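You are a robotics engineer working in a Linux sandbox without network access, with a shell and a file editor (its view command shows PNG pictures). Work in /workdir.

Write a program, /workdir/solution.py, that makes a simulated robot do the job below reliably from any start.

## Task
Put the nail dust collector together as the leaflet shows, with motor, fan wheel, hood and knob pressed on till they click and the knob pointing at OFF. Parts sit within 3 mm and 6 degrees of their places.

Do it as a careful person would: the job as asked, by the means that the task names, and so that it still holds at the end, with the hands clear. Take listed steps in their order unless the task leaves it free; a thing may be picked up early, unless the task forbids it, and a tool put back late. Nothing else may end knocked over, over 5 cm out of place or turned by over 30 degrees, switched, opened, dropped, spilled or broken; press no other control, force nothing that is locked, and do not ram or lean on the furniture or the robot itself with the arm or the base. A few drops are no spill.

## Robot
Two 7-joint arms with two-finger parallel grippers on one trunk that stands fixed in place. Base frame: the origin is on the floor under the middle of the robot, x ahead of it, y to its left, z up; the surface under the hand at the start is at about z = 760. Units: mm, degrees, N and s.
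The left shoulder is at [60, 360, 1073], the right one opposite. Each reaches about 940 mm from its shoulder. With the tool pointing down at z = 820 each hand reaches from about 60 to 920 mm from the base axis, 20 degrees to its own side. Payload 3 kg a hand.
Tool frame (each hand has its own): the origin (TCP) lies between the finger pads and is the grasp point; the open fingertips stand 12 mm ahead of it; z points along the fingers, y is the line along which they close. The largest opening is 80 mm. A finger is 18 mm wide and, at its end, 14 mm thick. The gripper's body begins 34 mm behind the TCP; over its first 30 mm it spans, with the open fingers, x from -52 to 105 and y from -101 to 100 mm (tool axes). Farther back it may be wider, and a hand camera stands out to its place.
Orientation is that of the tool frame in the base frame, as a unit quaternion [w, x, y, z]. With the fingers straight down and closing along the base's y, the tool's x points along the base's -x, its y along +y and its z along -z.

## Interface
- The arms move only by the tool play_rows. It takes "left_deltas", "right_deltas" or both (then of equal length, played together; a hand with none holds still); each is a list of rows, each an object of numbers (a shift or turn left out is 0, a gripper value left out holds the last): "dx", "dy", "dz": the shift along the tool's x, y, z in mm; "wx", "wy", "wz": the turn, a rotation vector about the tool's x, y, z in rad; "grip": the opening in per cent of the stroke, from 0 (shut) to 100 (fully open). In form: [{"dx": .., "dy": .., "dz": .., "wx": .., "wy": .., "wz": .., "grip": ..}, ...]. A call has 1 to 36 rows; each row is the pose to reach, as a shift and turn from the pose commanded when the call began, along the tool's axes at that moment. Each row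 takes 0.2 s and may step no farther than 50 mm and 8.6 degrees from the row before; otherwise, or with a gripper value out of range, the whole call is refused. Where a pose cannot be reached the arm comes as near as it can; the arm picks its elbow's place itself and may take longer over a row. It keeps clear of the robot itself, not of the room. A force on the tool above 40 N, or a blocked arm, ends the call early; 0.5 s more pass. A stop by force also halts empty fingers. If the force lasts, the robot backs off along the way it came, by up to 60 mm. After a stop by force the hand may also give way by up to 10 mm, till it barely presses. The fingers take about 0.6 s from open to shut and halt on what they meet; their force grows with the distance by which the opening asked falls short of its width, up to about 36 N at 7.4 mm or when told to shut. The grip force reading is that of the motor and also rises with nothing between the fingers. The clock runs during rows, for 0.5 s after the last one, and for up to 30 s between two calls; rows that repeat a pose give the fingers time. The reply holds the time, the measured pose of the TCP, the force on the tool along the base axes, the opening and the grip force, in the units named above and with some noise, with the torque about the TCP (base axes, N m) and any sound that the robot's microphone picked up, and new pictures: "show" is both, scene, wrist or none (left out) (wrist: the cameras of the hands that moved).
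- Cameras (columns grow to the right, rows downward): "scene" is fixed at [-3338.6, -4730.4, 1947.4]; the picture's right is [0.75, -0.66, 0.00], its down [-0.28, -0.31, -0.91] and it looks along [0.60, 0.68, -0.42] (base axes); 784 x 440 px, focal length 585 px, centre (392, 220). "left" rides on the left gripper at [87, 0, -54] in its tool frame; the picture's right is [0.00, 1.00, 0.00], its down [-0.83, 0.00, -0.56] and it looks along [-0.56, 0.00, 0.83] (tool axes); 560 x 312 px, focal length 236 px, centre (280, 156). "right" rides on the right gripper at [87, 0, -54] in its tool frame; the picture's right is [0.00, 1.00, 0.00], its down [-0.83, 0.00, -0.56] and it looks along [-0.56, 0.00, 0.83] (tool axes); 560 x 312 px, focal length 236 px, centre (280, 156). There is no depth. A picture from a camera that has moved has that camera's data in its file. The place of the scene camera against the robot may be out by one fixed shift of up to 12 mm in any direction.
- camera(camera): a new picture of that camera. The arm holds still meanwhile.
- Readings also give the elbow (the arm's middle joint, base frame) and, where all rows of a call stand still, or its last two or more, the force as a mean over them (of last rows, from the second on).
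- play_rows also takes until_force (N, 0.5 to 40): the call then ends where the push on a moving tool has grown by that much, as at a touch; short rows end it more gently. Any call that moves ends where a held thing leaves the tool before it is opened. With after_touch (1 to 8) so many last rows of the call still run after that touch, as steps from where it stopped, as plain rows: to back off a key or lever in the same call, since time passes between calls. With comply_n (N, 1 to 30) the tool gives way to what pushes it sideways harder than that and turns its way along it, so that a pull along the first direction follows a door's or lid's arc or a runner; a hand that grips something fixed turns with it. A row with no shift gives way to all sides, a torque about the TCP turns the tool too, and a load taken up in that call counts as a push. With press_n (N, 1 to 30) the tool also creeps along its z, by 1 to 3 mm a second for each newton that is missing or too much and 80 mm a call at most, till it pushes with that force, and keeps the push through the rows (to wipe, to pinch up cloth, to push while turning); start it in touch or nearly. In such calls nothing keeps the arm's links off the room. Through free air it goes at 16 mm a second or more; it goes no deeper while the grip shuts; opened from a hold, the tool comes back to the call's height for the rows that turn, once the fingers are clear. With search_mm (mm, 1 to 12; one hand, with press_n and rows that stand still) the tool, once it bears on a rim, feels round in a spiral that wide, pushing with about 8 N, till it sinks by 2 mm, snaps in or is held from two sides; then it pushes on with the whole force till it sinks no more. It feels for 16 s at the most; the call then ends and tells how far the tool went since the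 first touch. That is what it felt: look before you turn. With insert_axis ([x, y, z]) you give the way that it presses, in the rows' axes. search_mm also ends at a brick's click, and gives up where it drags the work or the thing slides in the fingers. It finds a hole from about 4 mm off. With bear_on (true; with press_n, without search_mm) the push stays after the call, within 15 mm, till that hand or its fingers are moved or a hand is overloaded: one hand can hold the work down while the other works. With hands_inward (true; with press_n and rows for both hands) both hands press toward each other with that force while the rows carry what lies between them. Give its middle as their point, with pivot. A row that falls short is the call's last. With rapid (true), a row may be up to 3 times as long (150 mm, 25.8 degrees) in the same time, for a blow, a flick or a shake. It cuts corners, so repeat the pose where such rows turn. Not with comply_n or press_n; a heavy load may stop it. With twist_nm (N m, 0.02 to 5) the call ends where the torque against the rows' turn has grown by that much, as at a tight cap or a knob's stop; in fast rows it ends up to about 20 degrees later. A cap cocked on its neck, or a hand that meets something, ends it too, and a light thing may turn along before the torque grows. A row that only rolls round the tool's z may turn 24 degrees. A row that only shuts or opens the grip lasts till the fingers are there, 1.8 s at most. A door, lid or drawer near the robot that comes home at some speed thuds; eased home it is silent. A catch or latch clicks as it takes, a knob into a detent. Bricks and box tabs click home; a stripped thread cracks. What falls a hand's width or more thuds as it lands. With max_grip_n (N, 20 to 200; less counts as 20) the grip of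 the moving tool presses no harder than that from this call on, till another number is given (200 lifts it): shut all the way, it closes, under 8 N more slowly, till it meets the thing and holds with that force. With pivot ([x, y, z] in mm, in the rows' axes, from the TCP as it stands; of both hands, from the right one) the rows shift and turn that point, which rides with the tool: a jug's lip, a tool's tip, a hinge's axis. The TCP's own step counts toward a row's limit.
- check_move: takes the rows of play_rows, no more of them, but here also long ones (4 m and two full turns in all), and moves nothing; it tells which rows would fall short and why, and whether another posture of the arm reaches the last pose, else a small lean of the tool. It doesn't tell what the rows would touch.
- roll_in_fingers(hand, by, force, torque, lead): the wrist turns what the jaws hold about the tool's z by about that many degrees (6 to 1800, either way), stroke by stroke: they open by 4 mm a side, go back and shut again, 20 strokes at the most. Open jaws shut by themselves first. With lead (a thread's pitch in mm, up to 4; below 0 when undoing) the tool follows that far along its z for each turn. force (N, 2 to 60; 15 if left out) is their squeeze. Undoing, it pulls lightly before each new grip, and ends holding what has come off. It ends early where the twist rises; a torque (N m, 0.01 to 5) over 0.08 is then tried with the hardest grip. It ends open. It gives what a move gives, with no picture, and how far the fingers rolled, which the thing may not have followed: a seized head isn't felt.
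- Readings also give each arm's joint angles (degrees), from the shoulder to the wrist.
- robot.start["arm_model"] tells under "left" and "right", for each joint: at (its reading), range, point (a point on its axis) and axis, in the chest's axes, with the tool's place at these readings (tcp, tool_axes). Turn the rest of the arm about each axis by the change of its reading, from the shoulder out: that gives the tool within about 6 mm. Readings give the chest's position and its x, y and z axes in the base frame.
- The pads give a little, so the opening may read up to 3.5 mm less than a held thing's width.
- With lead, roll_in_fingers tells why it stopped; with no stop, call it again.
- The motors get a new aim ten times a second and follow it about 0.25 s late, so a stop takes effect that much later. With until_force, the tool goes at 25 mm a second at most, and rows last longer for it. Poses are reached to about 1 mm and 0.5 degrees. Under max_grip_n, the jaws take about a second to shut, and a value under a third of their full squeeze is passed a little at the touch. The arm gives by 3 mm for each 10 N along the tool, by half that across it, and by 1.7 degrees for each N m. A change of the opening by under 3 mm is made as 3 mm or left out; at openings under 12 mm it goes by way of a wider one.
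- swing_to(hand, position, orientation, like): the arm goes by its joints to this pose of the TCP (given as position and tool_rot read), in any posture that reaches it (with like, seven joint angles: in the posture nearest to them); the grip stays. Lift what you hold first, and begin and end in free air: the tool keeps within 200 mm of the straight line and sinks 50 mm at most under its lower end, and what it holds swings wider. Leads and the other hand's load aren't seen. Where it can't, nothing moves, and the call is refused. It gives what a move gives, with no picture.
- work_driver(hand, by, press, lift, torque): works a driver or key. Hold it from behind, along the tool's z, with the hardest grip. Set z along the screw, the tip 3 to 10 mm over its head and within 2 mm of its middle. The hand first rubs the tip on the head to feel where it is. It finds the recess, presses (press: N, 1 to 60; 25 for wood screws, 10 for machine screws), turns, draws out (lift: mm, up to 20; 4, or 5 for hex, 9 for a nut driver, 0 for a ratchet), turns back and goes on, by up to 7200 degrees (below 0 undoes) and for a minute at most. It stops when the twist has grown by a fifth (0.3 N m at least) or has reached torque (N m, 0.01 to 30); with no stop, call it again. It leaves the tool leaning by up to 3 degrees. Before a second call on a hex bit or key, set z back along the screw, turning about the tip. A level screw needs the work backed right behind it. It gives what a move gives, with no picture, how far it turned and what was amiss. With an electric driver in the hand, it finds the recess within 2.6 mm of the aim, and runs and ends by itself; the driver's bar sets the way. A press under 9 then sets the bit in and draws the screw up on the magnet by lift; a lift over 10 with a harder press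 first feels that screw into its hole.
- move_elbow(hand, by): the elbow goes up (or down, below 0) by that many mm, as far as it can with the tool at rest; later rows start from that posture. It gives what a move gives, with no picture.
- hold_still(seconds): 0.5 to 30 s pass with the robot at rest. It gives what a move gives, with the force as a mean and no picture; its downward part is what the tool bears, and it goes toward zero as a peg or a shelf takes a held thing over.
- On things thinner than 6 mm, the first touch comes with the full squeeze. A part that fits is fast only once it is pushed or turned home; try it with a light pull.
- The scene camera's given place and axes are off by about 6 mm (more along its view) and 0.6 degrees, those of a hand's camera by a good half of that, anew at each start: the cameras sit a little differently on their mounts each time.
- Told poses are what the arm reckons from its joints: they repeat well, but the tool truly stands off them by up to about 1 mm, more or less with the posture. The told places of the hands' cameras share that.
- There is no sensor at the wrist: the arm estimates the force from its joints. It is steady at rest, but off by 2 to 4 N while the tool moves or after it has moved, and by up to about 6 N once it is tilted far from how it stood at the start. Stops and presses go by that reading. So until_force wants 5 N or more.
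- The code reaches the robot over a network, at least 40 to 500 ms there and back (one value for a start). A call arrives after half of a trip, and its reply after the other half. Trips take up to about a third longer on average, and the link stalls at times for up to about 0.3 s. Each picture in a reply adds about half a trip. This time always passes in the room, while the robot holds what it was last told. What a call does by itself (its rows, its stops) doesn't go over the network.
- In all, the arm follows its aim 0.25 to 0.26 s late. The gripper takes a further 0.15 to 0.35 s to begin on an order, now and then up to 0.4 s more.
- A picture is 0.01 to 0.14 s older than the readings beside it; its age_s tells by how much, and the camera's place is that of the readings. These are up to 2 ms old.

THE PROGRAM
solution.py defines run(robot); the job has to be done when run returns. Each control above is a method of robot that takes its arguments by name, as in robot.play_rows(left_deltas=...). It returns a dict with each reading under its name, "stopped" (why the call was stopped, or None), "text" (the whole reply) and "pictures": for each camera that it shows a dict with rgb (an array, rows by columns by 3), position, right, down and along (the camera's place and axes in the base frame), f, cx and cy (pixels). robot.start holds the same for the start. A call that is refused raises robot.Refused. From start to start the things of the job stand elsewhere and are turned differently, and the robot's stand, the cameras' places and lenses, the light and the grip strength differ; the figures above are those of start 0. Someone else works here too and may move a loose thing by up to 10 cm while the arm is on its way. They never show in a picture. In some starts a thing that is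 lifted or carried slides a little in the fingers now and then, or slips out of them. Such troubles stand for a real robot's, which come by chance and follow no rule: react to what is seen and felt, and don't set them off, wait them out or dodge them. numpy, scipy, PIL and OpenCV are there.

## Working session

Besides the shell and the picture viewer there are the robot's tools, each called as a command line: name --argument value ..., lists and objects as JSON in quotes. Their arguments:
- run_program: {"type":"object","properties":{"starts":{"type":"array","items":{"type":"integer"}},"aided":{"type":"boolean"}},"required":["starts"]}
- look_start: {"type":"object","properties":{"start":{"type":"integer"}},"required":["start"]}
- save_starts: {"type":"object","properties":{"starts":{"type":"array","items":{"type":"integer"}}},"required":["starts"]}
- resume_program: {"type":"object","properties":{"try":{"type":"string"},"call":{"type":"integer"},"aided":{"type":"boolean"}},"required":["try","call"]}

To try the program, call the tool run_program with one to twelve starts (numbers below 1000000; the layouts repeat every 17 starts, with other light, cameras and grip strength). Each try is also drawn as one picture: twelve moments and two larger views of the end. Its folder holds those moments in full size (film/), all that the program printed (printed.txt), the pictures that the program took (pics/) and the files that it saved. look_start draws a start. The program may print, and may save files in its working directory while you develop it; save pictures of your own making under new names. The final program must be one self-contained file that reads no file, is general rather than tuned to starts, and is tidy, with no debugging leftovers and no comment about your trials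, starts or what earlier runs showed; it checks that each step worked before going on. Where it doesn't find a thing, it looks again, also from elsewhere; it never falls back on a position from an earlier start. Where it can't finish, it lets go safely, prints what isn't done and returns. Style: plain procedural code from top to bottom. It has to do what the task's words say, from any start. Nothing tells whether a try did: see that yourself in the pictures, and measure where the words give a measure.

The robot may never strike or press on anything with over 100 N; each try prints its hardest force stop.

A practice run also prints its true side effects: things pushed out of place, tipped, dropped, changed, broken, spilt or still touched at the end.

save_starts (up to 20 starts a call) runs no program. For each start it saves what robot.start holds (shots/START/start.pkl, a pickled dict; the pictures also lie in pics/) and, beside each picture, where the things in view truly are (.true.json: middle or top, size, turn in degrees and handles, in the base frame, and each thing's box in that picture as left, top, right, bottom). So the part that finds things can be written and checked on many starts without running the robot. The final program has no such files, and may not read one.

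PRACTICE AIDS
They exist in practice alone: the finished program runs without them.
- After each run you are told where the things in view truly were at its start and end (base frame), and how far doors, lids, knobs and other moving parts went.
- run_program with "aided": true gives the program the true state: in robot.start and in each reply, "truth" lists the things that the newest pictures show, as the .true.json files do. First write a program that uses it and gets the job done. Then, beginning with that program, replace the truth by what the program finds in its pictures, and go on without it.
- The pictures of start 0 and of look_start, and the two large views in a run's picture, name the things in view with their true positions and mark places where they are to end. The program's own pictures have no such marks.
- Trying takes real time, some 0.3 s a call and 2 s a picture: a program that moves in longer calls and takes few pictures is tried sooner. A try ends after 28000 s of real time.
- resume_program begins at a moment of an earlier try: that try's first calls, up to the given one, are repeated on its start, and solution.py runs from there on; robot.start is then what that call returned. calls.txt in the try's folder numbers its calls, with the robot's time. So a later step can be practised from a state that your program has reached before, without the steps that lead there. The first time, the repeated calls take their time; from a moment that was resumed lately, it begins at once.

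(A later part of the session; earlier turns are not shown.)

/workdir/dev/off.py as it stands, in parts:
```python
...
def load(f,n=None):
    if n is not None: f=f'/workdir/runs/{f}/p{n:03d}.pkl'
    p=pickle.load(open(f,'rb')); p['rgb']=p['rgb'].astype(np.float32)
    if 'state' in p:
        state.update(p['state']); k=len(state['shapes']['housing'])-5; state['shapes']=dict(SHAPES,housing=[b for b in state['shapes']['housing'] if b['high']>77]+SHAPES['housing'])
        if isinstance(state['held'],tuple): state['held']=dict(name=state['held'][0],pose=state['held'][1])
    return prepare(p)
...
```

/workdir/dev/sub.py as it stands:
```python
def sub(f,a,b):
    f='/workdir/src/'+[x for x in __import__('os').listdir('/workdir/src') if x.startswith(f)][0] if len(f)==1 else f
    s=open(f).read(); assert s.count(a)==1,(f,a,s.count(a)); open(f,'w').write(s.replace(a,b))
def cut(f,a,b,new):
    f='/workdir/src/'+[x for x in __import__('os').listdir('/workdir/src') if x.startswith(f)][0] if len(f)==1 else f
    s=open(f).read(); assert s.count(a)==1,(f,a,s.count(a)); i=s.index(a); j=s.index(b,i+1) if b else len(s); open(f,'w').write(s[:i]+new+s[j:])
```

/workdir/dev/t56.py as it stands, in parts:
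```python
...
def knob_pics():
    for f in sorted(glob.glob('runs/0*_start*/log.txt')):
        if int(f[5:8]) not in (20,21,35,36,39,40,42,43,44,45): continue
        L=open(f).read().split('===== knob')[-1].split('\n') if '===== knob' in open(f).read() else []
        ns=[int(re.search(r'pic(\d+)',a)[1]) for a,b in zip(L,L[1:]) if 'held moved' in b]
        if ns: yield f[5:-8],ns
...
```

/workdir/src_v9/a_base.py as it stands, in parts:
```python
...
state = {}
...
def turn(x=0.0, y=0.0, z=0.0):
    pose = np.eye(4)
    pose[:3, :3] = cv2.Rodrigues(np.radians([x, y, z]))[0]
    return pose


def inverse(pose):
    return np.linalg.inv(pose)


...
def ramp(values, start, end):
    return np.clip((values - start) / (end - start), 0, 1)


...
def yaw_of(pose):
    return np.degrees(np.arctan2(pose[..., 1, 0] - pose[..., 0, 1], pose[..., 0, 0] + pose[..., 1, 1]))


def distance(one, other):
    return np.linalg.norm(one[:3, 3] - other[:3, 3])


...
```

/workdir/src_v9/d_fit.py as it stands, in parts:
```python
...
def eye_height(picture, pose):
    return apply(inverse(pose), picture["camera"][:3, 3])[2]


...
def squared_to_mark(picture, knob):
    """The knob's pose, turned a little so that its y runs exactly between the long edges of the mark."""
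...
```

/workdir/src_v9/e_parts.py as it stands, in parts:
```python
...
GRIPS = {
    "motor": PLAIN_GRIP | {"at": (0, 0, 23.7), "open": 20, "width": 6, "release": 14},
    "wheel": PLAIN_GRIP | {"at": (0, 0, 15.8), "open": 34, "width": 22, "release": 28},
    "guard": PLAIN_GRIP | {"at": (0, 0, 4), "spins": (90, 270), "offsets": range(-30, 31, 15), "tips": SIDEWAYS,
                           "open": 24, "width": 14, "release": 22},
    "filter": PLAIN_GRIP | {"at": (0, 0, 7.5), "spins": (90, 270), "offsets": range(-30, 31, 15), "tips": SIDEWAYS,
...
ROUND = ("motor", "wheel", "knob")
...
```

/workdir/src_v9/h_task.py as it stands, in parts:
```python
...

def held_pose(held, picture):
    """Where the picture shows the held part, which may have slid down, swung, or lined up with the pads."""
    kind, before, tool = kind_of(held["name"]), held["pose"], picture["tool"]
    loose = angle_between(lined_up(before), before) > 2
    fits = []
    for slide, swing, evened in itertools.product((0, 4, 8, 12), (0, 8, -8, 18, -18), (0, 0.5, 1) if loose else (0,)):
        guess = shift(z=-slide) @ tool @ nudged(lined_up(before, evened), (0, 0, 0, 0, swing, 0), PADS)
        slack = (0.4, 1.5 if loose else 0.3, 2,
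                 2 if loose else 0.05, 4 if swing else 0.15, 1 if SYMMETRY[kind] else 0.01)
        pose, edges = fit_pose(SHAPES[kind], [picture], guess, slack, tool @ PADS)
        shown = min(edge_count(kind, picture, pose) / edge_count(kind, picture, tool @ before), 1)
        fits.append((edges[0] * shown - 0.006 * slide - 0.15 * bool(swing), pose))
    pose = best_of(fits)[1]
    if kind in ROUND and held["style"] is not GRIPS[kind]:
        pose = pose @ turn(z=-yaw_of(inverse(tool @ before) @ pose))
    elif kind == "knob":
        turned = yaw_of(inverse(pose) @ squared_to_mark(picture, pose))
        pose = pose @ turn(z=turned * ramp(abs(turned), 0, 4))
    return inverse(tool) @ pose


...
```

```bash
cd /workdir; sed -n 270,360p src/d_fit.py; cat src/g_plan.py
```

```text
    """Level poses near a place at which the picture has a thing's pattern of colours, the best first."""
    size = max(max(np.abs(area["at"]) + area["half"]) for area in LOOKS[kind])
    cell = 2.0 if size < 40 else 4.0
    z = state["desk"] + RESTING_HEIGHT[kind]
    local = level_grid((0, 0), cell * int(1.3 * size / cell), 0.0, cell)
    layers = []
    for area in LOOKS[kind]:
        member, seen = from_above(picture, colour_map(picture, area["colour"]),
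                                  level_grid(centre, radius, z + area["z"], cell))
        layers.append(np.where(seen, member, np.float32(np.mean(area["share"]))))
    yaws = np.zeros(1) if kind in ROUND else np.arange(0, SYMMETRY[kind], 7.5)
    scores = np.ones((len(yaws),) + layers[0].shape, np.float32)
    for (index, yaw), (area, layer) in itertools.product(enumerate(yaws), list(zip(LOOKS[kind], layers))):
        kernel = patch_mask(area, apply(turn(z=-yaw), local)).astype(np.float32)
        share = cv2.filter2D(layer, -1, kernel / kernel.sum(), borderType=cv2.BORDER_CONSTANT)
        scores[index] *= np.tanh(np.maximum((share - area["share"][0]) / (area["share"][1] - area["share"][0]), 0))
    grid, poses = level_grid(centre, radius, z, cell), []
    while len(poses) < count and scores.max() > 0.03:
        index, row, column = np.unravel_index(scores.argmax(), scores.shape)
        poses.append(shift(*grid[row, column]) @ turn(z=yaws[index]))
        near = np.linalg.norm(grid - grid[row, column], axis=-1) < 25
        scores[(np.abs(wrap(yaws - yaws[index])) < 40)[:, None, None] & near] = 0
    return poses


def turned_to_mark(pictures, knob):
    """The knob's pose, turned so that its -y runs along the white mark."""
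    yaws = np.arange(-184.0, 185.0, 2.0)
    lines = np.array([apply(knob @ turn(z=yaw), [(x, -y, 16) for x in (-1, 0, 1) for y in range(3, 11)])
                      for yaw in yaws])
    light = sum(sample(colour_map(picture, "lighter"), project(picture, lines)).mean(1)
                * ramp(eye_height(picture, knob), 30, 90) for picture in pictures)
    return knob @ turn(z=peak_position(yaws, light))


def squared_to_mark(picture, knob):
    """The knob's pose, turned a little so that its y runs exactly between the long edges of the mark."""
    across, along = np.arange(-4.5, 4.6, 0.15), np.arange(-10.5, -2, 0.5)
    points = np.stack(np.broadcast_arrays(across, along[:, None], 16.4), -1)
    for _ in range(3):
        light = sample(picture["smooth"].mean(2), project(picture, apply(knob, points)), cv2.INTER_CUBIC)
        middles = [(peak_position(across[3:-3], slope) + peak_position(across[3:-3], -slope)) / 2
                   for slope in light[:, 6:] - light[:, :-6]]
        knob = knob @ turn(z=-np.degrees(np.arctan(np.polyfit(along, middles, 1)[0])))
    return knob


def share_in_view(kind, picture, pose):
    points = apply(pose, np.concatenate([shape["rings"][-1] for shape in SHAPES[kind] if shape["kind"] != "screen"]))
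    rays = picture["camera"][:3, 3] - points
    steep = np.linalg.norm(rays, axis=1) < MAX_SLANT * rays[:, 2]
    return np.mean(steep & in_sight(picture, points, project(picture, points)))


def match(kind, pictures, guess, slack, axes=None):
    """Fits a thing to those pictures that show it; gives a score from 0 to 1, led by the close ones, and the pose."""
    pictures = [picture for picture in pictures if share_in_view(kind, picture, guess) > 0.15]
    if not pictures:
        return 0.0, guess
    if kind == "knob":
        marked = turned_to_mark(pictures, fit_pose(SHAPES[kind][1:], pictures, guess, slack, axes)[0])
        guess = guess @ turn(z=yaw_of(inverse(guess) @ marked))
    pose, edges = fit_pose(state["shapes"][kind], pictures, guess, slack, axes)
    sizes = np.array([SHAPES[kind][-1]["half"].max() * picture["f"] / distance(picture["camera"], pose)
                      for picture in pictures])
    shares = np.array([share_in_view(kind, picture, pose) for picture in pictures])
    weights = shares ** 2 * (sizes / 17) ** 3
    score = weights @ (edges * [colour_match(kind, picture, pose) for picture in pictures]) / (weights.sum() + 0.02)
    return score * (ramp(shares.sum(), 0.3, 1.2) if kind in ROLLERS else 1), pose


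def best_of(fits):
    return max(fits, key=lambda each: each[0])


def best_first(fits):
    return sorted(fits, key=lambda each: -each[0])


def search(kind, pictures, centre, radius):
    """Poses at which the pictures show a thing of that kind, each with its score, the best first."""
    seen = [match(kind, [picture], guess, RESTING_SLACK[kind])
            for picture in pictures for guess in likely_poses(kind, picture, centre, radius, 4)]
    distinct = []
    for score, pose in best_first(seen):
        if score > 0.15 and not any(distance(pose, other) < 12 and angle_between(pose, other) < 15
                                    for other in distinct):
            distinct.append(pose)
    return best_first(match(kind, pictures, pose, RESTING_SLACK[kind]) for pose in distinct[:8])


# ---------------------------------------------------------------- choosing grips

def clearance(points, but):
    """How far points stay from the things on the desk, all but one."""
    gaps = np.full(points.shape[:-1], 99.0)
    for name, pose in state["poses"].items():
        if name == but:
            continue
        local = apply(inverse(pose), points)
        for shape in state["shapes"][kind_of(name)]:
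            near = ((np.abs(local[..., 0] - shape["at"][0]) < shape["half"][0] + 70)
                    & (np.abs(local[..., 1] - shape["at"][1]) < shape["half"][1] + 70))
            at = local[near]
            gap = np.max([footprint_distance(at[:, :2] - shape["at"], shape["half"], shape["radius"]),
                          at[:, 2] - shape["high"], shape["low"] - at[:, 2]], 0)
            if name == "housing" and shape["high"] <= WELL[2]:
                gap = np.maximum(gap, -footprint_distance(at, np.where(at[:, 2:] < LEDGE[2], LEDGE[:2], WELL[:2]), 0))
            gaps[near] = np.minimum(gaps[near], gap)
    return gaps


def rim_points(name, pose):
    return apply(pose, np.concatenate([shape["rings"].reshape(-1, 3) for shape in SHAPES[kind_of(name)]]))


def lowest_point(name, pose):
    return rim_points(name, pose)[:, 2].min()


def reach_costs(hand, tools, allowance=0.0):
    """How awkward each tool pose is for the arm; infinite where it can't get there."""
    reach, roll = stretch(hand, tools), np.abs(wrist_roll(hand, tools))
    costs = (3 * ramp(reach, MAX_STRETCH - 25, MAX_STRETCH) + 2 * ramp(reach, MIN_STRETCH + 50, MIN_STRETCH)
             + 4 * ramp(wrist_bend(hand, tools), 32, 18) + (roll / 130) ** 4)
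    beyond = np.max([reach - MAX_STRETCH + 4, MIN_STRETCH - reach, roll - MAX_ROLL], 0)
    return np.where(beyond > allowance, np.inf, costs)


def pose_costs(hand, tools, opening, name, allowance=0.0, floor=0.0):
    """Adds to the cost of reaching how near fingers, hand and wrist come to other things and to blocked poses."""
    costs = reach_costs(hand, tools, allowance)
    able = tools[np.isfinite(costs)]
    finger = np.concatenate(FINGER_BLOCKS) + [0, opening / 2, 0]
    fingers = apply_each(able, np.concatenate([finger * [x, y, 1] for x in (1, -1) for y in (1, -1)]))
    body, wrist = apply_each(able, HAND_BODY), wrist_place(hand, able)
    bulge = wrist + 85 * unit(np.cross(UP, wrist - state["shoulder"][hand]))
    arm = np.stack([wrist, bulge, *(able[:, :3, 3] - back * able[:, :3, 2] for back in (150, 200, 250))], 1)
    finger_gap = np.minimum(clearance(fingers, name), fingers[..., 2] - state["desk"] - floor).min(1)
    desk_gap = (np.minimum(body[..., 2].min(1), arm[..., 2].min(1) - 70) - state["desk"] - BOARD) / 2.5
    body_gap = np.min([clearance(body, name).min(1), clearance(arm, name).min(1) - 50, desk_gap], 0)
    blocked = sum((np.abs(able - tool) < [0.15, 0.15, 0.15, 5]).all((1, 2)) for tool in state["blocked"])
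    tight = np.maximum(1.5 - finger_gap, 0) ** 2 + np.maximum(10 - body_gap, 0) / 5 + np.maximum(4 - body_gap, 0) ** 2
    touching = np.minimum(finger_gap + 1.5, body_gap) < -allowance
    costs[np.isfinite(costs)] += np.where(touching, np.inf, tight) + 3 * blocked
    return costs


def grip_choices(style):
    """Tool poses on a part in its own frame, and what each costs for leaning, being shallow or being off its middle."""
    grips, costs = [], []
    ranges = [style[key] for key in ("spins", "leans", "offsets", "raises", "tips")]
    for spin, lean, offset, up, tip in itertools.product(*ranges):
        clear = np.abs(np.sin(np.radians([lean, tip]))) @ [9, min(style["open"] / 2, 16) + 12]
        grips.append(shift(*style["at"]) @ turn(z=spin) @ shift(offset, 0, up + clear)
                     @ turn(y=lean) @ turn(x=tip) @ shift(z=TIP) @ FINGERS_DOWN)
        costs.append((lean / 10) ** 2 + (offset / 20) ** 2 + up / 5 + (tip / 4) ** 2)
    return np.array(grips), np.array(costs)


def seat_poses(name, gap=0.0):
    """The poses in which a part is in its place, or that far over it."""
    yaws = range(0, 360, SYMMETRY[kind_of(name)] or 15)
    return np.array([state["poses"]["housing"] @ shift(*SEATS[name] + gap * UP) @ turn(z=yaw) for yaw in yaws])


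def free_spots(name):
    """Poses at which a part could be laid down with room around it; one that can roll stays on a board if it can."""
    kind, base, known = kind_of(name), SHAPES[kind_of(name)][-1], state["map"]
    free = known["near"] & (clearance(known["grid"] + 4 * UP, name) > 2)
    spots = []
    grounds = (("bare board", 14), ("bare board", 5), ("ground", 25)) if kind in ROLLERS else (("ground", 8),)
    for ground, margin in grounds:
        for yaw in range(0, SYMMETRY[kind] or 360, 15):
            around = apply(turn(z=-yaw), level_grid((0, 0), 100, 0.0, 2.0))
            footprint = footprint_distance(around, base["half"], base["radius"]) < margin
            share = cv2.filter2D((free & known[ground]).astype(np.float32), -1, footprint / footprint.sum())
            spots += [shift(*place) @ turn(z=yaw) for place in known["grid"][::7, ::7][share[::7, ::7] > 0.99]]
        if spots:
            return np.array(spots)
    raise RuntimeError(f"there is no room to lay the {name} down")


def plan_move(name):
    """The cheapest way to get a part to its seat, straight or by way of a free spot for a new grip.

    Gives its cost and the first move: hand, grip, the grip's style and risk, and the spot or None.
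    """
    style = GRIPS[kind_of(name)]
    grips, grip_costs = grip_choices(style)
    taking = {hand: pose_costs(hand, state["poses"][name] @ grips, style["open"], name) + grip_costs
              + 0.5 * (hand != state["working"]) for hand in HANDS}
    seating = {hand: pose_costs(hand, seat_poses(name, style["gap"])[:, None] @ grips, style["release"], name).min(0)
               + grip_costs / 2 for hand in HANDS}
    onward = {hand: seating[hand] + grip_costs + REGRIP_COST for hand in HANDS}
    endings = [(hand, None, seating[hand]) for hand in HANDS]
    straight = min((taking[hand] + seating[hand]).min() for hand in HANDS)
    if straight > np.min([*taking.values()]) + np.min([*onward.values()]):
        def cheapest_at_spots(costs):
            few = {hand: np.argsort(costs[hand])[:60] for hand in HANDS}
            return np.min([reach_costs(hand, spots[:, None] @ grips[few[hand]]) + costs[hand][few[hand]]
                           for hand in HANDS], (0, 2))

        spots = free_spots(name)
        crowding = 2 * ramp(clearance(spots[:, :3, 3] + 50 * UP, name), 70, 20)
        for spot in spots[np.argsort(cheapest_at_spots(taking) + cheapest_at_spots(onward) + crowding)[:200:4]]:
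            there = {hand: pose_costs(hand, spot @ grips, style["open"], name) for hand in HANDS}
            rest = np.min([there[hand] + onward[hand] for hand in HANDS])
            endings += [(hand, spot, there[hand] + rest) for hand in HANDS]
    hand, spot, ending = min(endings, key=lambda each: (taking[each[0]] + each[2]).min())
    best = np.argmin(taking[hand] + ending)
    return {"cost": taking[hand][best] + ending[best], "risk": taking[hand][best], "hand": hand, "grip": grips[best],
            "style": style, "spot": spot}


def lined_up(pose, share=1.0):
    """A part's pose in the tool's frame once the pads have turned its sides or its faces parallel to them."""
    askew = (np.degrees(np.arcsin(np.clip(pose[1, 2], -1, 1))) + 45) % 90 - 45
    return nudged(pose, np.r_[0, 0, 0, share * askew * unit(np.cross([0, 1, 0], pose[:3, 2]))], PADS)


def layings(name, grip):
    """Poses of a held part that touch the floor at the origin, tilted so that the hand leans less, and their costs."""
    hinge, middle = unit(np.cross(UP, grip[:3, 2])), shift(z=SHAPES[kind_of(name)][-1]["high"] / 2)
    tilts = [tilt for tilt in LAYING_COSTS if tilt <= STEEPEST_LAYING[kind_of(name)]]
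    poses = [turn(*tilt * hinge) @ inverse(middle) for tilt in tilts]
    grounded = np.array([shift(z=-lowest_point(name, pose)) @ pose for pose in poses])
    return grounded, [LAYING_COSTS[tilt] for tilt in tilts]


def righting_plans(name):
    """Ways to take a toppled part and to lay it down as nearly upright as the hand allows."""
    kind, pose, spots = kind_of(name), state["poses"][name], free_spots(name)
    places = spots[:, :3, 3]
    crowding = 4 * ramp(clearance(places + 15 * UP, name), 70, 20)
    spot_costs = crowding + np.linalg.norm(places - pose[:3, 3], axis=1) / 200
    few = np.argsort(spot_costs + np.random.default_rng(0).uniform(0, 3, len(spots)))[:100]
    rolled = turn(z=bearing(pose[2]) * (kind in ROUND))
    skews = [turn(z=skew) if kind in ROLLERS else turn(x=skew) for skew in SKEWS]
    floor = np.clip(lowest_point(name, pose) - state["desk"], 0, BOARD)
    for (width, frames, past), hand in itertools.product(HOLDS[kind], HANDS):
        def costs_of(tools, floor):
            leaning = (tilt_of(tools @ FINGERS_DOWN) / 28) ** 3 + 20 * tools[..., 2, 1] ** 2
            return pose_costs(hand, tools, width + 9, name, floor=floor) + leaning

        style = {"open": width + 9, "width": width, "release": width + 9}
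        grips = np.array([rolled @ frame @ turn(y=lean) @ skew @ shift(z=TIP - past) @ FINGERS_DOWN
                          for frame, lean, skew in itertools.product(frames, range(0, 360, 4), skews)])
        taking = costs_of(pose @ grips, floor) + np.resize(np.abs(SKEWS) / 2.5, len(grips))
        good = np.argsort(taking)[:1500]
        for index in good[clearance(apply_each(pose @ grips[good], HAND_BODY), None).min(1) > 0][:160:2]:
            hold = inverse(lined_up(inverse(grips[index])))
            laid, laying_costs = layings(name, hold)
            ends = spots[few, None] @ laid
            costs = taking[index] + costs_of(ends @ hold, BOARD) + spot_costs[few, None] + laying_costs
            yield {"cost": costs.min(), "risk": taking[index], "hand": hand, "grip": grips[index], "style": style,
                   "spot": ends.reshape(-1, 4, 4)[costs.argmin()]}


def order_filters():
    """Gives each filter the pocket that suits it, and tells their order: the one with the harder pocket first."""
    names = ["filter 1", "filter 2"]
    options = []
    for poses in itertools.permutations([state["poses"][name] for name in names]):
        state["poses"].update(zip(names, poses))
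        options.append((-sum(min(plan_move(name)["cost"], 40) for name in names), poses))
    state["poses"].update(zip(names, best_of(options)[1]))
    hand = nearer_hand(place_of(names[0]))
    return sorted(names, key=lambda name: -np.linalg.norm(seat_poses(name)[0, :3, 3] - state["shoulder"][hand]))
```

```bash
cd /workdir; grep -n -i "knob" src/e_parts.py; grep -n "def eye_height" -A4 src/*.py; for f in runs/03[56]_start*/log.txt runs/04[02]_start*/log.txt; do echo -n "$(echo $f | cut -c15-21): "; awk '/===== knob/{k=1} k && /held moved/' $f | sed 's/.*held moved//' | cut -c1-44 | tr -s ' ' | tr '\n' '|'; echo; done | cut -c1-260
```

```text
10:         "filter 2": (34, 0, 56.6), "hood": (0, 0, 66), "knob": (96, -16, 66)}
23:    "knob": [block("lighter", (1.8, 5.8), 0.2, 16, 16.4, at=(0, -6.2), kind="top"),
46:    "knob": [patch("charcoal", (0.4, 0.72), 16, (13, 13), 13), patch("steel", (0.0, 0.1), 16, (11, 11), 11),
61:    "knob": [disc("plain charcoal", 14, 0, 16)],
66:            "knob": 360, "leaflet": 360}
88:    "knob": PLAIN_GRIP | {"at": (0, 0, 2.5), "spins": (-40, -20, 0, 20, 40, 140, 160, 180, 200, 220), "raises": (0, 5),
94:ROUND = ("motor", "wheel", "knob")
96:ROLLERS = {"motor": (0, 90, 142), "knob": (0, 90, 180)}
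104:    "knob": [(28, [shift(z=z) @ turn(z=spin) for z in (2, 5, 8, 12) for spin in ALL_ROUND], 5.5),
118:STEEPEST_LAYING = dict.fromkeys(HOLDS, 49) | {"motor": 130, "knob": 110}
121:ENTRY_HEIGHT = {"motor": 14, "wheel": 42, "guard": 70, "filter 1": 70, "filter 2": 70, "hood": 79, "knob": 76}
123:WELL_FLOOR = {"motor": 7, "wheel": 7, "guard": 30, "filter": 56, "hood": 66, "knob": 66}
125:PRESS_HEIGHT = {"motor": 34, "wheel": 21, "hood": 19, "knob": 16.4}
src/d_fit.py:197:def eye_height(picture, pose):
src/d_fit.py-198-    return apply(inverse(pose), picture["camera"][:3, 3])[2]
src/d_fit.py-199-
src/d_fit.py-200-
src/d_fit.py-201-def end_match(kind, picture, pose):
1700/lo:  [-0.1, -0.0, -0.8, 0.1, 0.0, 0.7]|
1701/lo:  [0.1, -0.1, -0.9, 0.0, -0.0, -0.2]|
1702/lo:  [0.0, 0.1, -0.5, 0.0, 0.0, 0.2]|
1703/lo:  [0.1, 0.1, -0.7, -0.0, -0.0, 0.1]|
1704/lo: 
1705/lo:  [0.0, -0.0, -1.0, 0.0, -0.0, -0.1]|
1706/lo:  [-0.0, -0.0, -0.4, -0.0, 0.0, -0.1]|
1707/lo:  [-0.1, -0.0, -0.9, 0.0, -0.0, 0.4]|
1708/lo:  [0.1, 0.1, -0.7, -0.0, -0.0, 0.4]|
1709/lo:  [0.2, 0.0, 0.2, -0.0, -0.0, 0.0]| [0.2, -0.0, -0.2, -0.0, -0.0, 0.1]|
1710/lo:  [0.0, -0.1, -0.2, -0.0, -0.0, 0.2]|
1711/lo:  [0.1, 0.1, -0.4, -0.0, -0.0, 0.4]| [0.1, 0.0, 0.1, -0.0, -0.0, 0.1]|
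1712/lo:  [0.1, 0.1, 0.0, 0.0, -0.0, 0.1]|
1713/lo:  [0.1, -0.0, -0.5, -0.1, -0.0, -0.2]| [-0.1, -0.1, -0.2, 0.5, 0.0, 1.4]|
1714/lo:  [0.1, 0.0, -0.4, -0.0, -0.0, 0.9]|
1715/lo:  [0.1, 0.1, -0.5, 0.0, -0.0, -0.0]|
1716/lo:  [0.0, 0.1, -0.7, 0.0, -0.0, -0.2]| [0.1, -0.3, -0.2, 0.0, -0.0, -0.2]| [0.1, 0.1, 0.4, 0.0, 0.0, 0.0]|
1721/lo:  [0.0, -0.2, 0.2, -0.0, -0.0, 0.1]| [0.2, -0.0, -0.2, 0.0, -0.0, 0.1]|
52003/l:  [0.1, 0.0, 0.0, -0.0, -0.0, 0.0]| [0.1, -0.0, 0.0, -0.0, -0.0, 0.1]| [0.1, 0.0, 0.2, -0.0, -0.0, -0.0]| [-0.0, -0.0, -0.1, -0.0, -0.0, 0.1]|
52004/l:  [0.1, 0.1, -0.6, 0.0, -0.0, -0.0]| [-0.0, -0.0, -0.2, -0.0, 0.0, -0.1]| [0.1, 0.2, -0.0, 0.0, 0.0, -0.1]| [-0.1, 0.1, 0.2, 0.0, 0.0, 0.0]| [0.1, -0.2, 0.3, 0.0, 0.0, -0.1]|
52005/l:  [0.0, 0.2, -0.2, 0.0, -0.0, 0.1]| [0.1, -0.1, -0.3, 0.0, -0.0, -0.0]|
52006/l:  [-0.0, -0.1, 0.1, 0.0, 0.0, -1.5]| [0.1, 0.1, 0.0, 0.0, -0.0, -0.2]|
52007/l:  [0.2, -0.0, -0.1, -0.0, -0.0, -0.1]| [0.2, -0.1, -0.0, 0.0, -0.0, -0.1]|
52008/l:  [0.1, -0.0, -0.8, 0.3, -0.0, 0.9]| [0.1, -0.0, -0.2, 0.0, -0.0, 0.1]| [0.1, -0.0, -0.4, 0.0, -0.0, -0.0]| [0.1, -0.0, -0.3, -0.2, -0.0, -0.7]| [0.1, 0.0, 0.1, -0.1, 0.0, -0.3]|
340006/:  [0.1, 0.1, -0.8, 0.0, -0.0, -0.1]| [0.1, -0.0, 0.5, -0.0, -0.0, -0.1]| [0.1, 0.1, -0.7, 0.0, -0.0, -0.0]|
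340007/:  [0.1, 0.1, -0.2, -0.0, -0.0, 0.0]| [0.1, 0.0, -0.3, -0.0, -0.0, 0.1]|
340008/:  [0.2, 0.0, -0.4, -0.0, -0.0, 0.1]| [0.0, 0.1, -0.1, -0.0, -0.0, 0.1]|
340009/:  [0.1, 0.1, -0.8, -0.0, -0.0, 0.2]| [0.0, -0.0, 0.1, -0.0, 0.0, 0.3]|
340010/:  [0.1, 0.1, -0.6, -0.0, -0.0, 0.2]| [0.1, -0.0, -0.1, -0.0, -0.0, 0.1]| [0.0, -0.0, -0.4, -0.0, -0.0, 0.1]|
340011/:  [0.1, 0.0, -0.5, -0.0, -0.0, 0.2]| [0.0, 0.0, 0.0, -0.0, -0.0, 0.1]|
340012/:  [0.2, 0.1, 0.4, 0.3, -0.0, 0.9]| [0.0, -0.0, -0.5, -0.0, 0.0, -0.1]|
340013/:  [0.1, -0.0, -0.1, -0.0, -0.0, -0.1]| [0.0, 0.0, -0.1, 1.0, -0.0, 3.2]| [0.0, -0.1, -0.3, -1.7, 0.0, -5.4]| [-0.0, 0.1, 0.4, 0.4, 0.0, 1.3]| [0.0, -0.0, -0.3, -0.1, 0.0, -0.5]|
```

```bash
cd /workdir; cat > /tmp/e1.py <<'EOF'
exec(open('/workdir/dev/sub.py').read())
sub('h', '''    if kind in ROUND and held["style"] is not GRIPS[kind]:
        pose = pose @ turn(z=-yaw_of(inverse(tool @ before) @ pose))
    elif kind == "knob":
        turned = yaw_of(inverse(pose) @ squared_to_mark(picture, pose))
        pose = pose @ turn(z=turned * ramp(abs(turned), 0, 4))
    return inverse(tool) @ pose
''', '''    if kind in ROUND:
        twist = knob_twist(picture, tool @ before, pose) if held["style"] is GRIPS["knob"] else 0
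        pose = pose @ turn(z=twist - yaw_of(inverse(tool @ before) @ pose))
    return inverse(tool) @ pose
''')
sub('h', '''def held_pose(held, picture):
''', '''def knob_twist(picture, before, pose):
    """How far the held knob has turned; unless it has slid too, a flat view of its mark counts for large turns only."""
    twist = yaw_of(inverse(before) @ squared_to_mark(picture, pose))
    doubt = 4 * (eye_height(picture, pose) < 50 and distance(pose, before) < 1.3)
    return twist * ramp(abs(twist) - doubt, 0, 4)


def held_pose(held, picture):
''')
EOF
python3 /tmp/e1.py; cat dev/mk.sh; sed -n 1,40p dev/t27.py; cat dev/hooks.py 2>/dev/null | head -90
```

```text
#!/bin/sh
# mk.sh [saved state file]: builds solution.py with the development hooks
cd /workdir; cat src/*.py > solution.py
if [ -n "$1" ]; then python3 -c "
import sys,pickle,zlib,base64
d=pickle.load(open('$1','rb')); d['state'].pop('shapes',None); print('import pickle,zlib,base64; _SAVED = pickle.loads(zlib.decompress(base64.b64decode(%r)))'%base64.b64encode(zlib.compress(pickle.dumps(d)))); print('resume at call',d['call'],file=sys.stderr)" >> solution.py; fi
cat dev/hooks.py >> solution.py; python3 -m py_compile solution.py
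exec(open('/workdir/dev/t25.py').read().split("if __name__=='__main__':\n  for m")[0])
def ov2(p,blocks,q,half=70,size=560):
    c=project(p,apply(q,[[0,0,blocks[-1]['high']]]))[0]; s=size/2/half; M=np.array([[s,0,size/2-s*c[0]],[0,s,size/2-s*c[1]]])
    im=cv2.warpAffine(p['rgb'],M,(size,size),flags=cv2.INTER_CUBIC); im=np.ascontiguousarray((255*(np.clip(im,0,255)/255)**.7).astype(np.uint8)[:,:,::-1])
    for col,pts,px,n in expected_edges(p,blocks,q):
        o=edge_offsets(p,col,px,n,2)
        for x,oo in zip(px,o): cv2.circle(im,tuple(((M[:,:2]@x+M[:,2])*16).astype(int)),24,(0,255,0) if abs(oo)<.9 else (0,255,255) if oo==oo else (0,0,255),-1,cv2.LINE_AA,4)
    return im
if __name__=='__main__':
    run='019_start16'; P=[load(run,n) for n in (39,40)]; state['held']=None; track_housing(P); P=[with_housing(p) for p in P]
    g=seat_poses('filter 2')[0]; s,q=settled('filter',P,g); print(s)
    cv2.imwrite('out/a.png',np.hstack([ov2(p,SHAPES['filter'],q) for p in P]))


# ======== development hooks
import pickle, json, time, functools, traceback
np.set_printoptions(suppress=True, precision=2, linewidth=220)
_LOG = open('log.txt', 'w'); _N = [0, 0]; _TR = {}; _DEPTH = [0]
_NM = {'housing': ('dust collector h', (21.5, 0, 38)), 'motor': ('fan motor', (0, 0, 17)), 'wheel': ('fan wheel', (0, 0, 10.5)), 'guard': ('fan guard', (0, 0, 7.5)), 'filter': ('filter', (0, 0, 11)), 'hood': ('grille', (0, 0, 17.5)), 'knob': ('speed', (0, 0, 8.2)), 'leaflet': ('dust collector l', (-210, 0, 132.5))}
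def _show(P): return np.r_[P[:3, 3], lean_of(P if P[2, 2] > 0 else P @ FINGERS_DOWN), yaw_of(P if P[2, 2] > 0 else P @ FINGERS_DOWN)].round(1).tolist()
def _fmt(x):
    if isinstance(x, np.ndarray): return str(_show(x)) if x.shape == (4, 4) else (str(x.round(2).tolist()) if x.size < 10 else f'<{x.shape}>')
    if isinstance(x, dict): return f"pic{x['n']}" if 'n' in x and 'rgb' in x else '{' + ', '.join(f'{k}:{_fmt(v)}' for k, v in x.items() if k != 'style') + '}' if len(x) < 8 and 'rings' not in x else '{..}'
    if isinstance(x, (list, tuple)): return '(' + ', '.join(map(_fmt, x)) + ')' if len(x) < 8 else f'<{len(x)}>'
    if isinstance(x, float): return '%.2f' % x
    return str(x)
def _log(*a): print('  ' * _DEPTH[0] + ' '.join(_fmt(x) for x in a), file=_LOG, flush=True)
def _err(name, pose):
    kind = kind_of(name); c = apply(pose, _NM[kind][1]); ts = [t for t in _TR.get('all', []) if t['name'].startswith(_NM[kind][0])]
    if not ts: return None
    t = min(ts, key=lambda t: np.linalg.norm(c - t['centre'])); per = SYMMETRY[kind] or 1e-3
    return np.r_[c - t['centre'], (yaw_of(pose) - t['yaw'] + per / 2) % per - per / 2].round(1)
class _Robot:
    def __init__(self, robot): self.r = robot; self.start = robot.start; self.Refused = robot.Refused
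    def __getattr__(self, what):
        def call(**kw):
            _N[0] += 1
            r = getattr(self.r, what)(**kw)
            if r.get('truth'):
                names = {t['name'] for t in r['truth']}
                _TR['all'] = [t for t in _TR.get('all', []) if t['name'] not in names] + r['truth']
            if what != 'camera':
                h = kw.get('hand') or ('left' if 'left_deltas' in kw else 'right'); rows = kw.get(h + '_deltas', [])
                _log(f"#{_N[0]} t={r['clock']} {what[:5]} {h[0]} n={len(rows)}", *(f'{k}={v}' for k, v in kw.items() if 'deltas' not in k), 'p', r[h + '_position'], 'F', r[h + '_wrist_force'], 'w', r[h + '_width'],
                     *(['HEARD', r.get('heard'), r['text'].split('heard')[1][:40].replace('\n', '|')] if 'heard' in r['text'] else []), *(['STOP', r['stopped']] if r['stopped'] else []),
                     *[l for l in r['text'].split('\n') if ('short' in l or 'slid' in l or 'sank' in l) and 'stopped' not in l])
            return r
        return call
def _wrap(name, after=None):
    f = globals()[name]
    def g(*a, **k):
        _log('>', name, *a, *(f'{x}={_fmt(y)}' for x, y in k.items())); _DEPTH[0] += 1; t = time.process_time()
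        try: r = f(*a, **k)
        finally: _DEPTH[0] -= 1
        _log('<', name, r, *(after(r, *a) if after else ()), '%.1fs' % (time.process_time() - t)); return r
    globals()[name] = g
_take = take_picture
def _state(): return {k: v for k, v in state.items() if k not in ('robot', 'readings')}
def take_picture(hand):
    p = _take(hand); _N[1] += 1; p['n'] = _N[1]
    q = {k: p[k] for k in ('hand', 'told', 'told_f', 'centre', 'tool', 'opening', 'n')}; q['rgb'] = p['rgb'].astype(np.uint8); q['state'] = {k: v for k, v in _state().items() if k != 'map'}; q['truth'] = _TR.get('all')
    pickle.dump(q, open('p%03d.pkl' % _N[1], 'wb')); _log(f'#{_N[0]} pic{_N[1]}', hand, p['tool'], 'q', reading(hand, 'joint angles').round()); return p
_fit = fit_pose; _QUIET = [0]
def fit_pose(blocks, pictures, guess, slack, axes=None):
    r = _fit(blocks, pictures, guess, slack, axes)
    if not _QUIET[0]: _log('fit', pictures, 'moved', np.r_[r[0][:3, 3] - guess[:3, 3], rotation_vector(r[0] @ inverse(guess))].round(1), r[1])
    return r
_match = match
def match(*a, **k):
    _QUIET[0] += 1
    try: return _match(*a, **k)
    finally: _QUIET[0] -= 1
def _pose_note(name): return (state['poses'][name], 'ERR', _err(name, state['poses'][name])) if name in state['poses'] else ()
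_held_pose = held_pose
def held_pose(*a, **k):
    _QUIET[0] += 1
    try: r = _held_pose(*a, **k)
    finally: _QUIET[0] -= 1
    _log('held moved', np.r_[r[:3, 3] - a[0]['pose'][:3, 3], rotation_vector(r @ inverse(a[0]['pose']))].round(1)); return r
def _held_note(hand): return ('ERR', _err(state['held']['name'], part_pose(hand))) if state['held'] else ()
_AFTER = {'sight': lambda r, n, *a: _pose_note(n), 'measure': lambda r, h, n: _pose_note(n), 'look_at_held': lambda r, h: _held_note(h),
          'calibrate': lambda r, h, *a: (state['mount'].get(h), state['desk']), 'line_up': lambda r, h, *a: _pose_note('housing'),
          'lower_into_seat': lambda r, h, *a: (inverse(state['poses']['housing']) @ part_pose(h),) if state['held'] else ()}
for _n in ('sight look_around calibrate measure settled free_spots plan_move pick_up look_at_held set_down line_up push lower_into_seat press_home is_seated let_go move_part look_closely track_housing measure_housing order_filters drag_clear').split():
    if _n in globals(): _wrap(_n, _AFTER.get(_n))
_install = install; _DONE = []
def install(name):
    if '_SAVED' in globals() and name in _SAVED['done']:
        state['poses'][name] = np.eye(4); _DONE.append(name); return
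    pickle.dump({'state': _state(), 'call': _N[0], 'done': list(_DONE)}, open('before_%s.pk' % name.replace(' ', ''), 'wb'))
    _log('=====', name, 'after call', _N[0]); _install(name); _DONE.append(name)
    if globals().get('_STOP_AFTER') == name: raise RuntimeError('dev stop')
_order = order_filters
def order_filters():
    if '_SAVED' in globals() and any(n.startswith('filter') for n in _SAVED['done']):
        return sorted(['filter 1', 'filter 2'], key=lambda n: n not in _SAVED['done'])
    return _order()
_survey = survey
def survey():
    if '_SAVED' not in globals():
        _survey(); pickle.dump({k: v for k, v in state['map'].items() if k != 'grid'} | {'grid': state['map']['grid'].astype(np.float32)}, open('map.pk', 'wb')); return
    state.update({k: v for k, v in _SAVED['state'].items() if k != 'shapes'}); _N[0] = _SAVED['call']
```

```bash
cd /workdir; cat > dev/t57.py <<'EOF'
exec(open('/workdir/dev/t56.py').read().split("if __name__=='__main__':\n    out")[0])
out=[]
for run,ns in knob_pics():
    if int(run[:3])<35: continue
    r=[]
    for n in ns:
        p=load(run,n)
        if n==ns[0]: h=h0=state['held']['pose']
        held=dict(state['held'],pose=h,style=GRIPS['knob'])
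        h=held_pose(held,p); r.append('%.1f'%yaw_of(inverse(h0)@h))
    out.append('%s e%.0f %s'%(run[:3]+'/'+run[9:],eye_height(p,p['tool']@h),' '.join(r)))
print(' | '.join(out))
EOF
time python3 dev/t57.py; ls runs | tail -22 | tr '\n' ' '
```

```text
035/1700 e53 -0.7 | 035/1701 e66 0.1 | 035/1702 e60 -0.2 | 035/1703 e68 -0.1 | 035/1705 e43 -0.0 | 035/1706 e64 0.0 | 035/1707 e64 -0.3 | 036/1708 e62 -0.4 | 036/1709 e69 -0.0 -0.0 | 036/1710 e83 -0.1 | 036/1711 e67 -0.4 -0.5 | 036/1712 e38 0.0 | 036/1713 e40 0.0 -0.0 | 036/1714 e70 -0.9 | 036/1715 e60 0.0 | 039/1712 e40 -0.0 -3.9 -3.9 -3.9 -3.9 | 040/1716 e91 0.1 0.2 0.3 | 040/1721 e60 -0.0 -0.1 | 040/52003 e46 -0.0 0.0 -0.0 0.0 | 040/52004 e64 0.0 0.0 0.2 0.2 0.1 | 040/52005 e88 0.1 0.1 | 040/52006 e75 1.5 1.6 | 040/52007 e66 0.0 0.1 | 040/52008 e38 0.0 -0.0 0.0 0.0 0.0 | 042/340006 e65 0.0 0.0 0.0 | 042/340007 e67 0.1 -0.0 | 042/340008 e68 -0.1 -0.1 | 042/340009 e60 -0.2 -0.5 | 042/340010 e86 -0.1 -0.3 -0.3 | 042/340011 e70 -0.2 -0.2 | 042/340012 e42 0.0 0.0 | 042/340013 e40 -0.0 0.0 0.0 0.0 -0.0
036_start1713 036_start1714 036_start1715 037_start1712 038_start1712 039_start1712 040_start1716 040_start1721 040_start52003 040_start52004 040_start52005 040_start52006 040_start52007 040_start52008 042_start340006 042_start340007 042_start340008 042_start340009 042_start340010 042_start340011 042_start340012 042_start340013 
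real	0m13.793s
user	0m13.884s
sys	0m0.059s
```

```bash
cd /workdir; rm -rf src_v10; cp -r src src_v10; cat src/*.py > solution.py; python3 -m py_compile solution.py; awk 'length>120' solution.py | wc -l; wc -l solution.py; python3 -m pyflakes solution.py 2>&1 | head; grep -n "open(\|pickle\|_log\|truth" solution.py
```

```text
0
1784 solution.py
python3.13: No module named pyflakes
```

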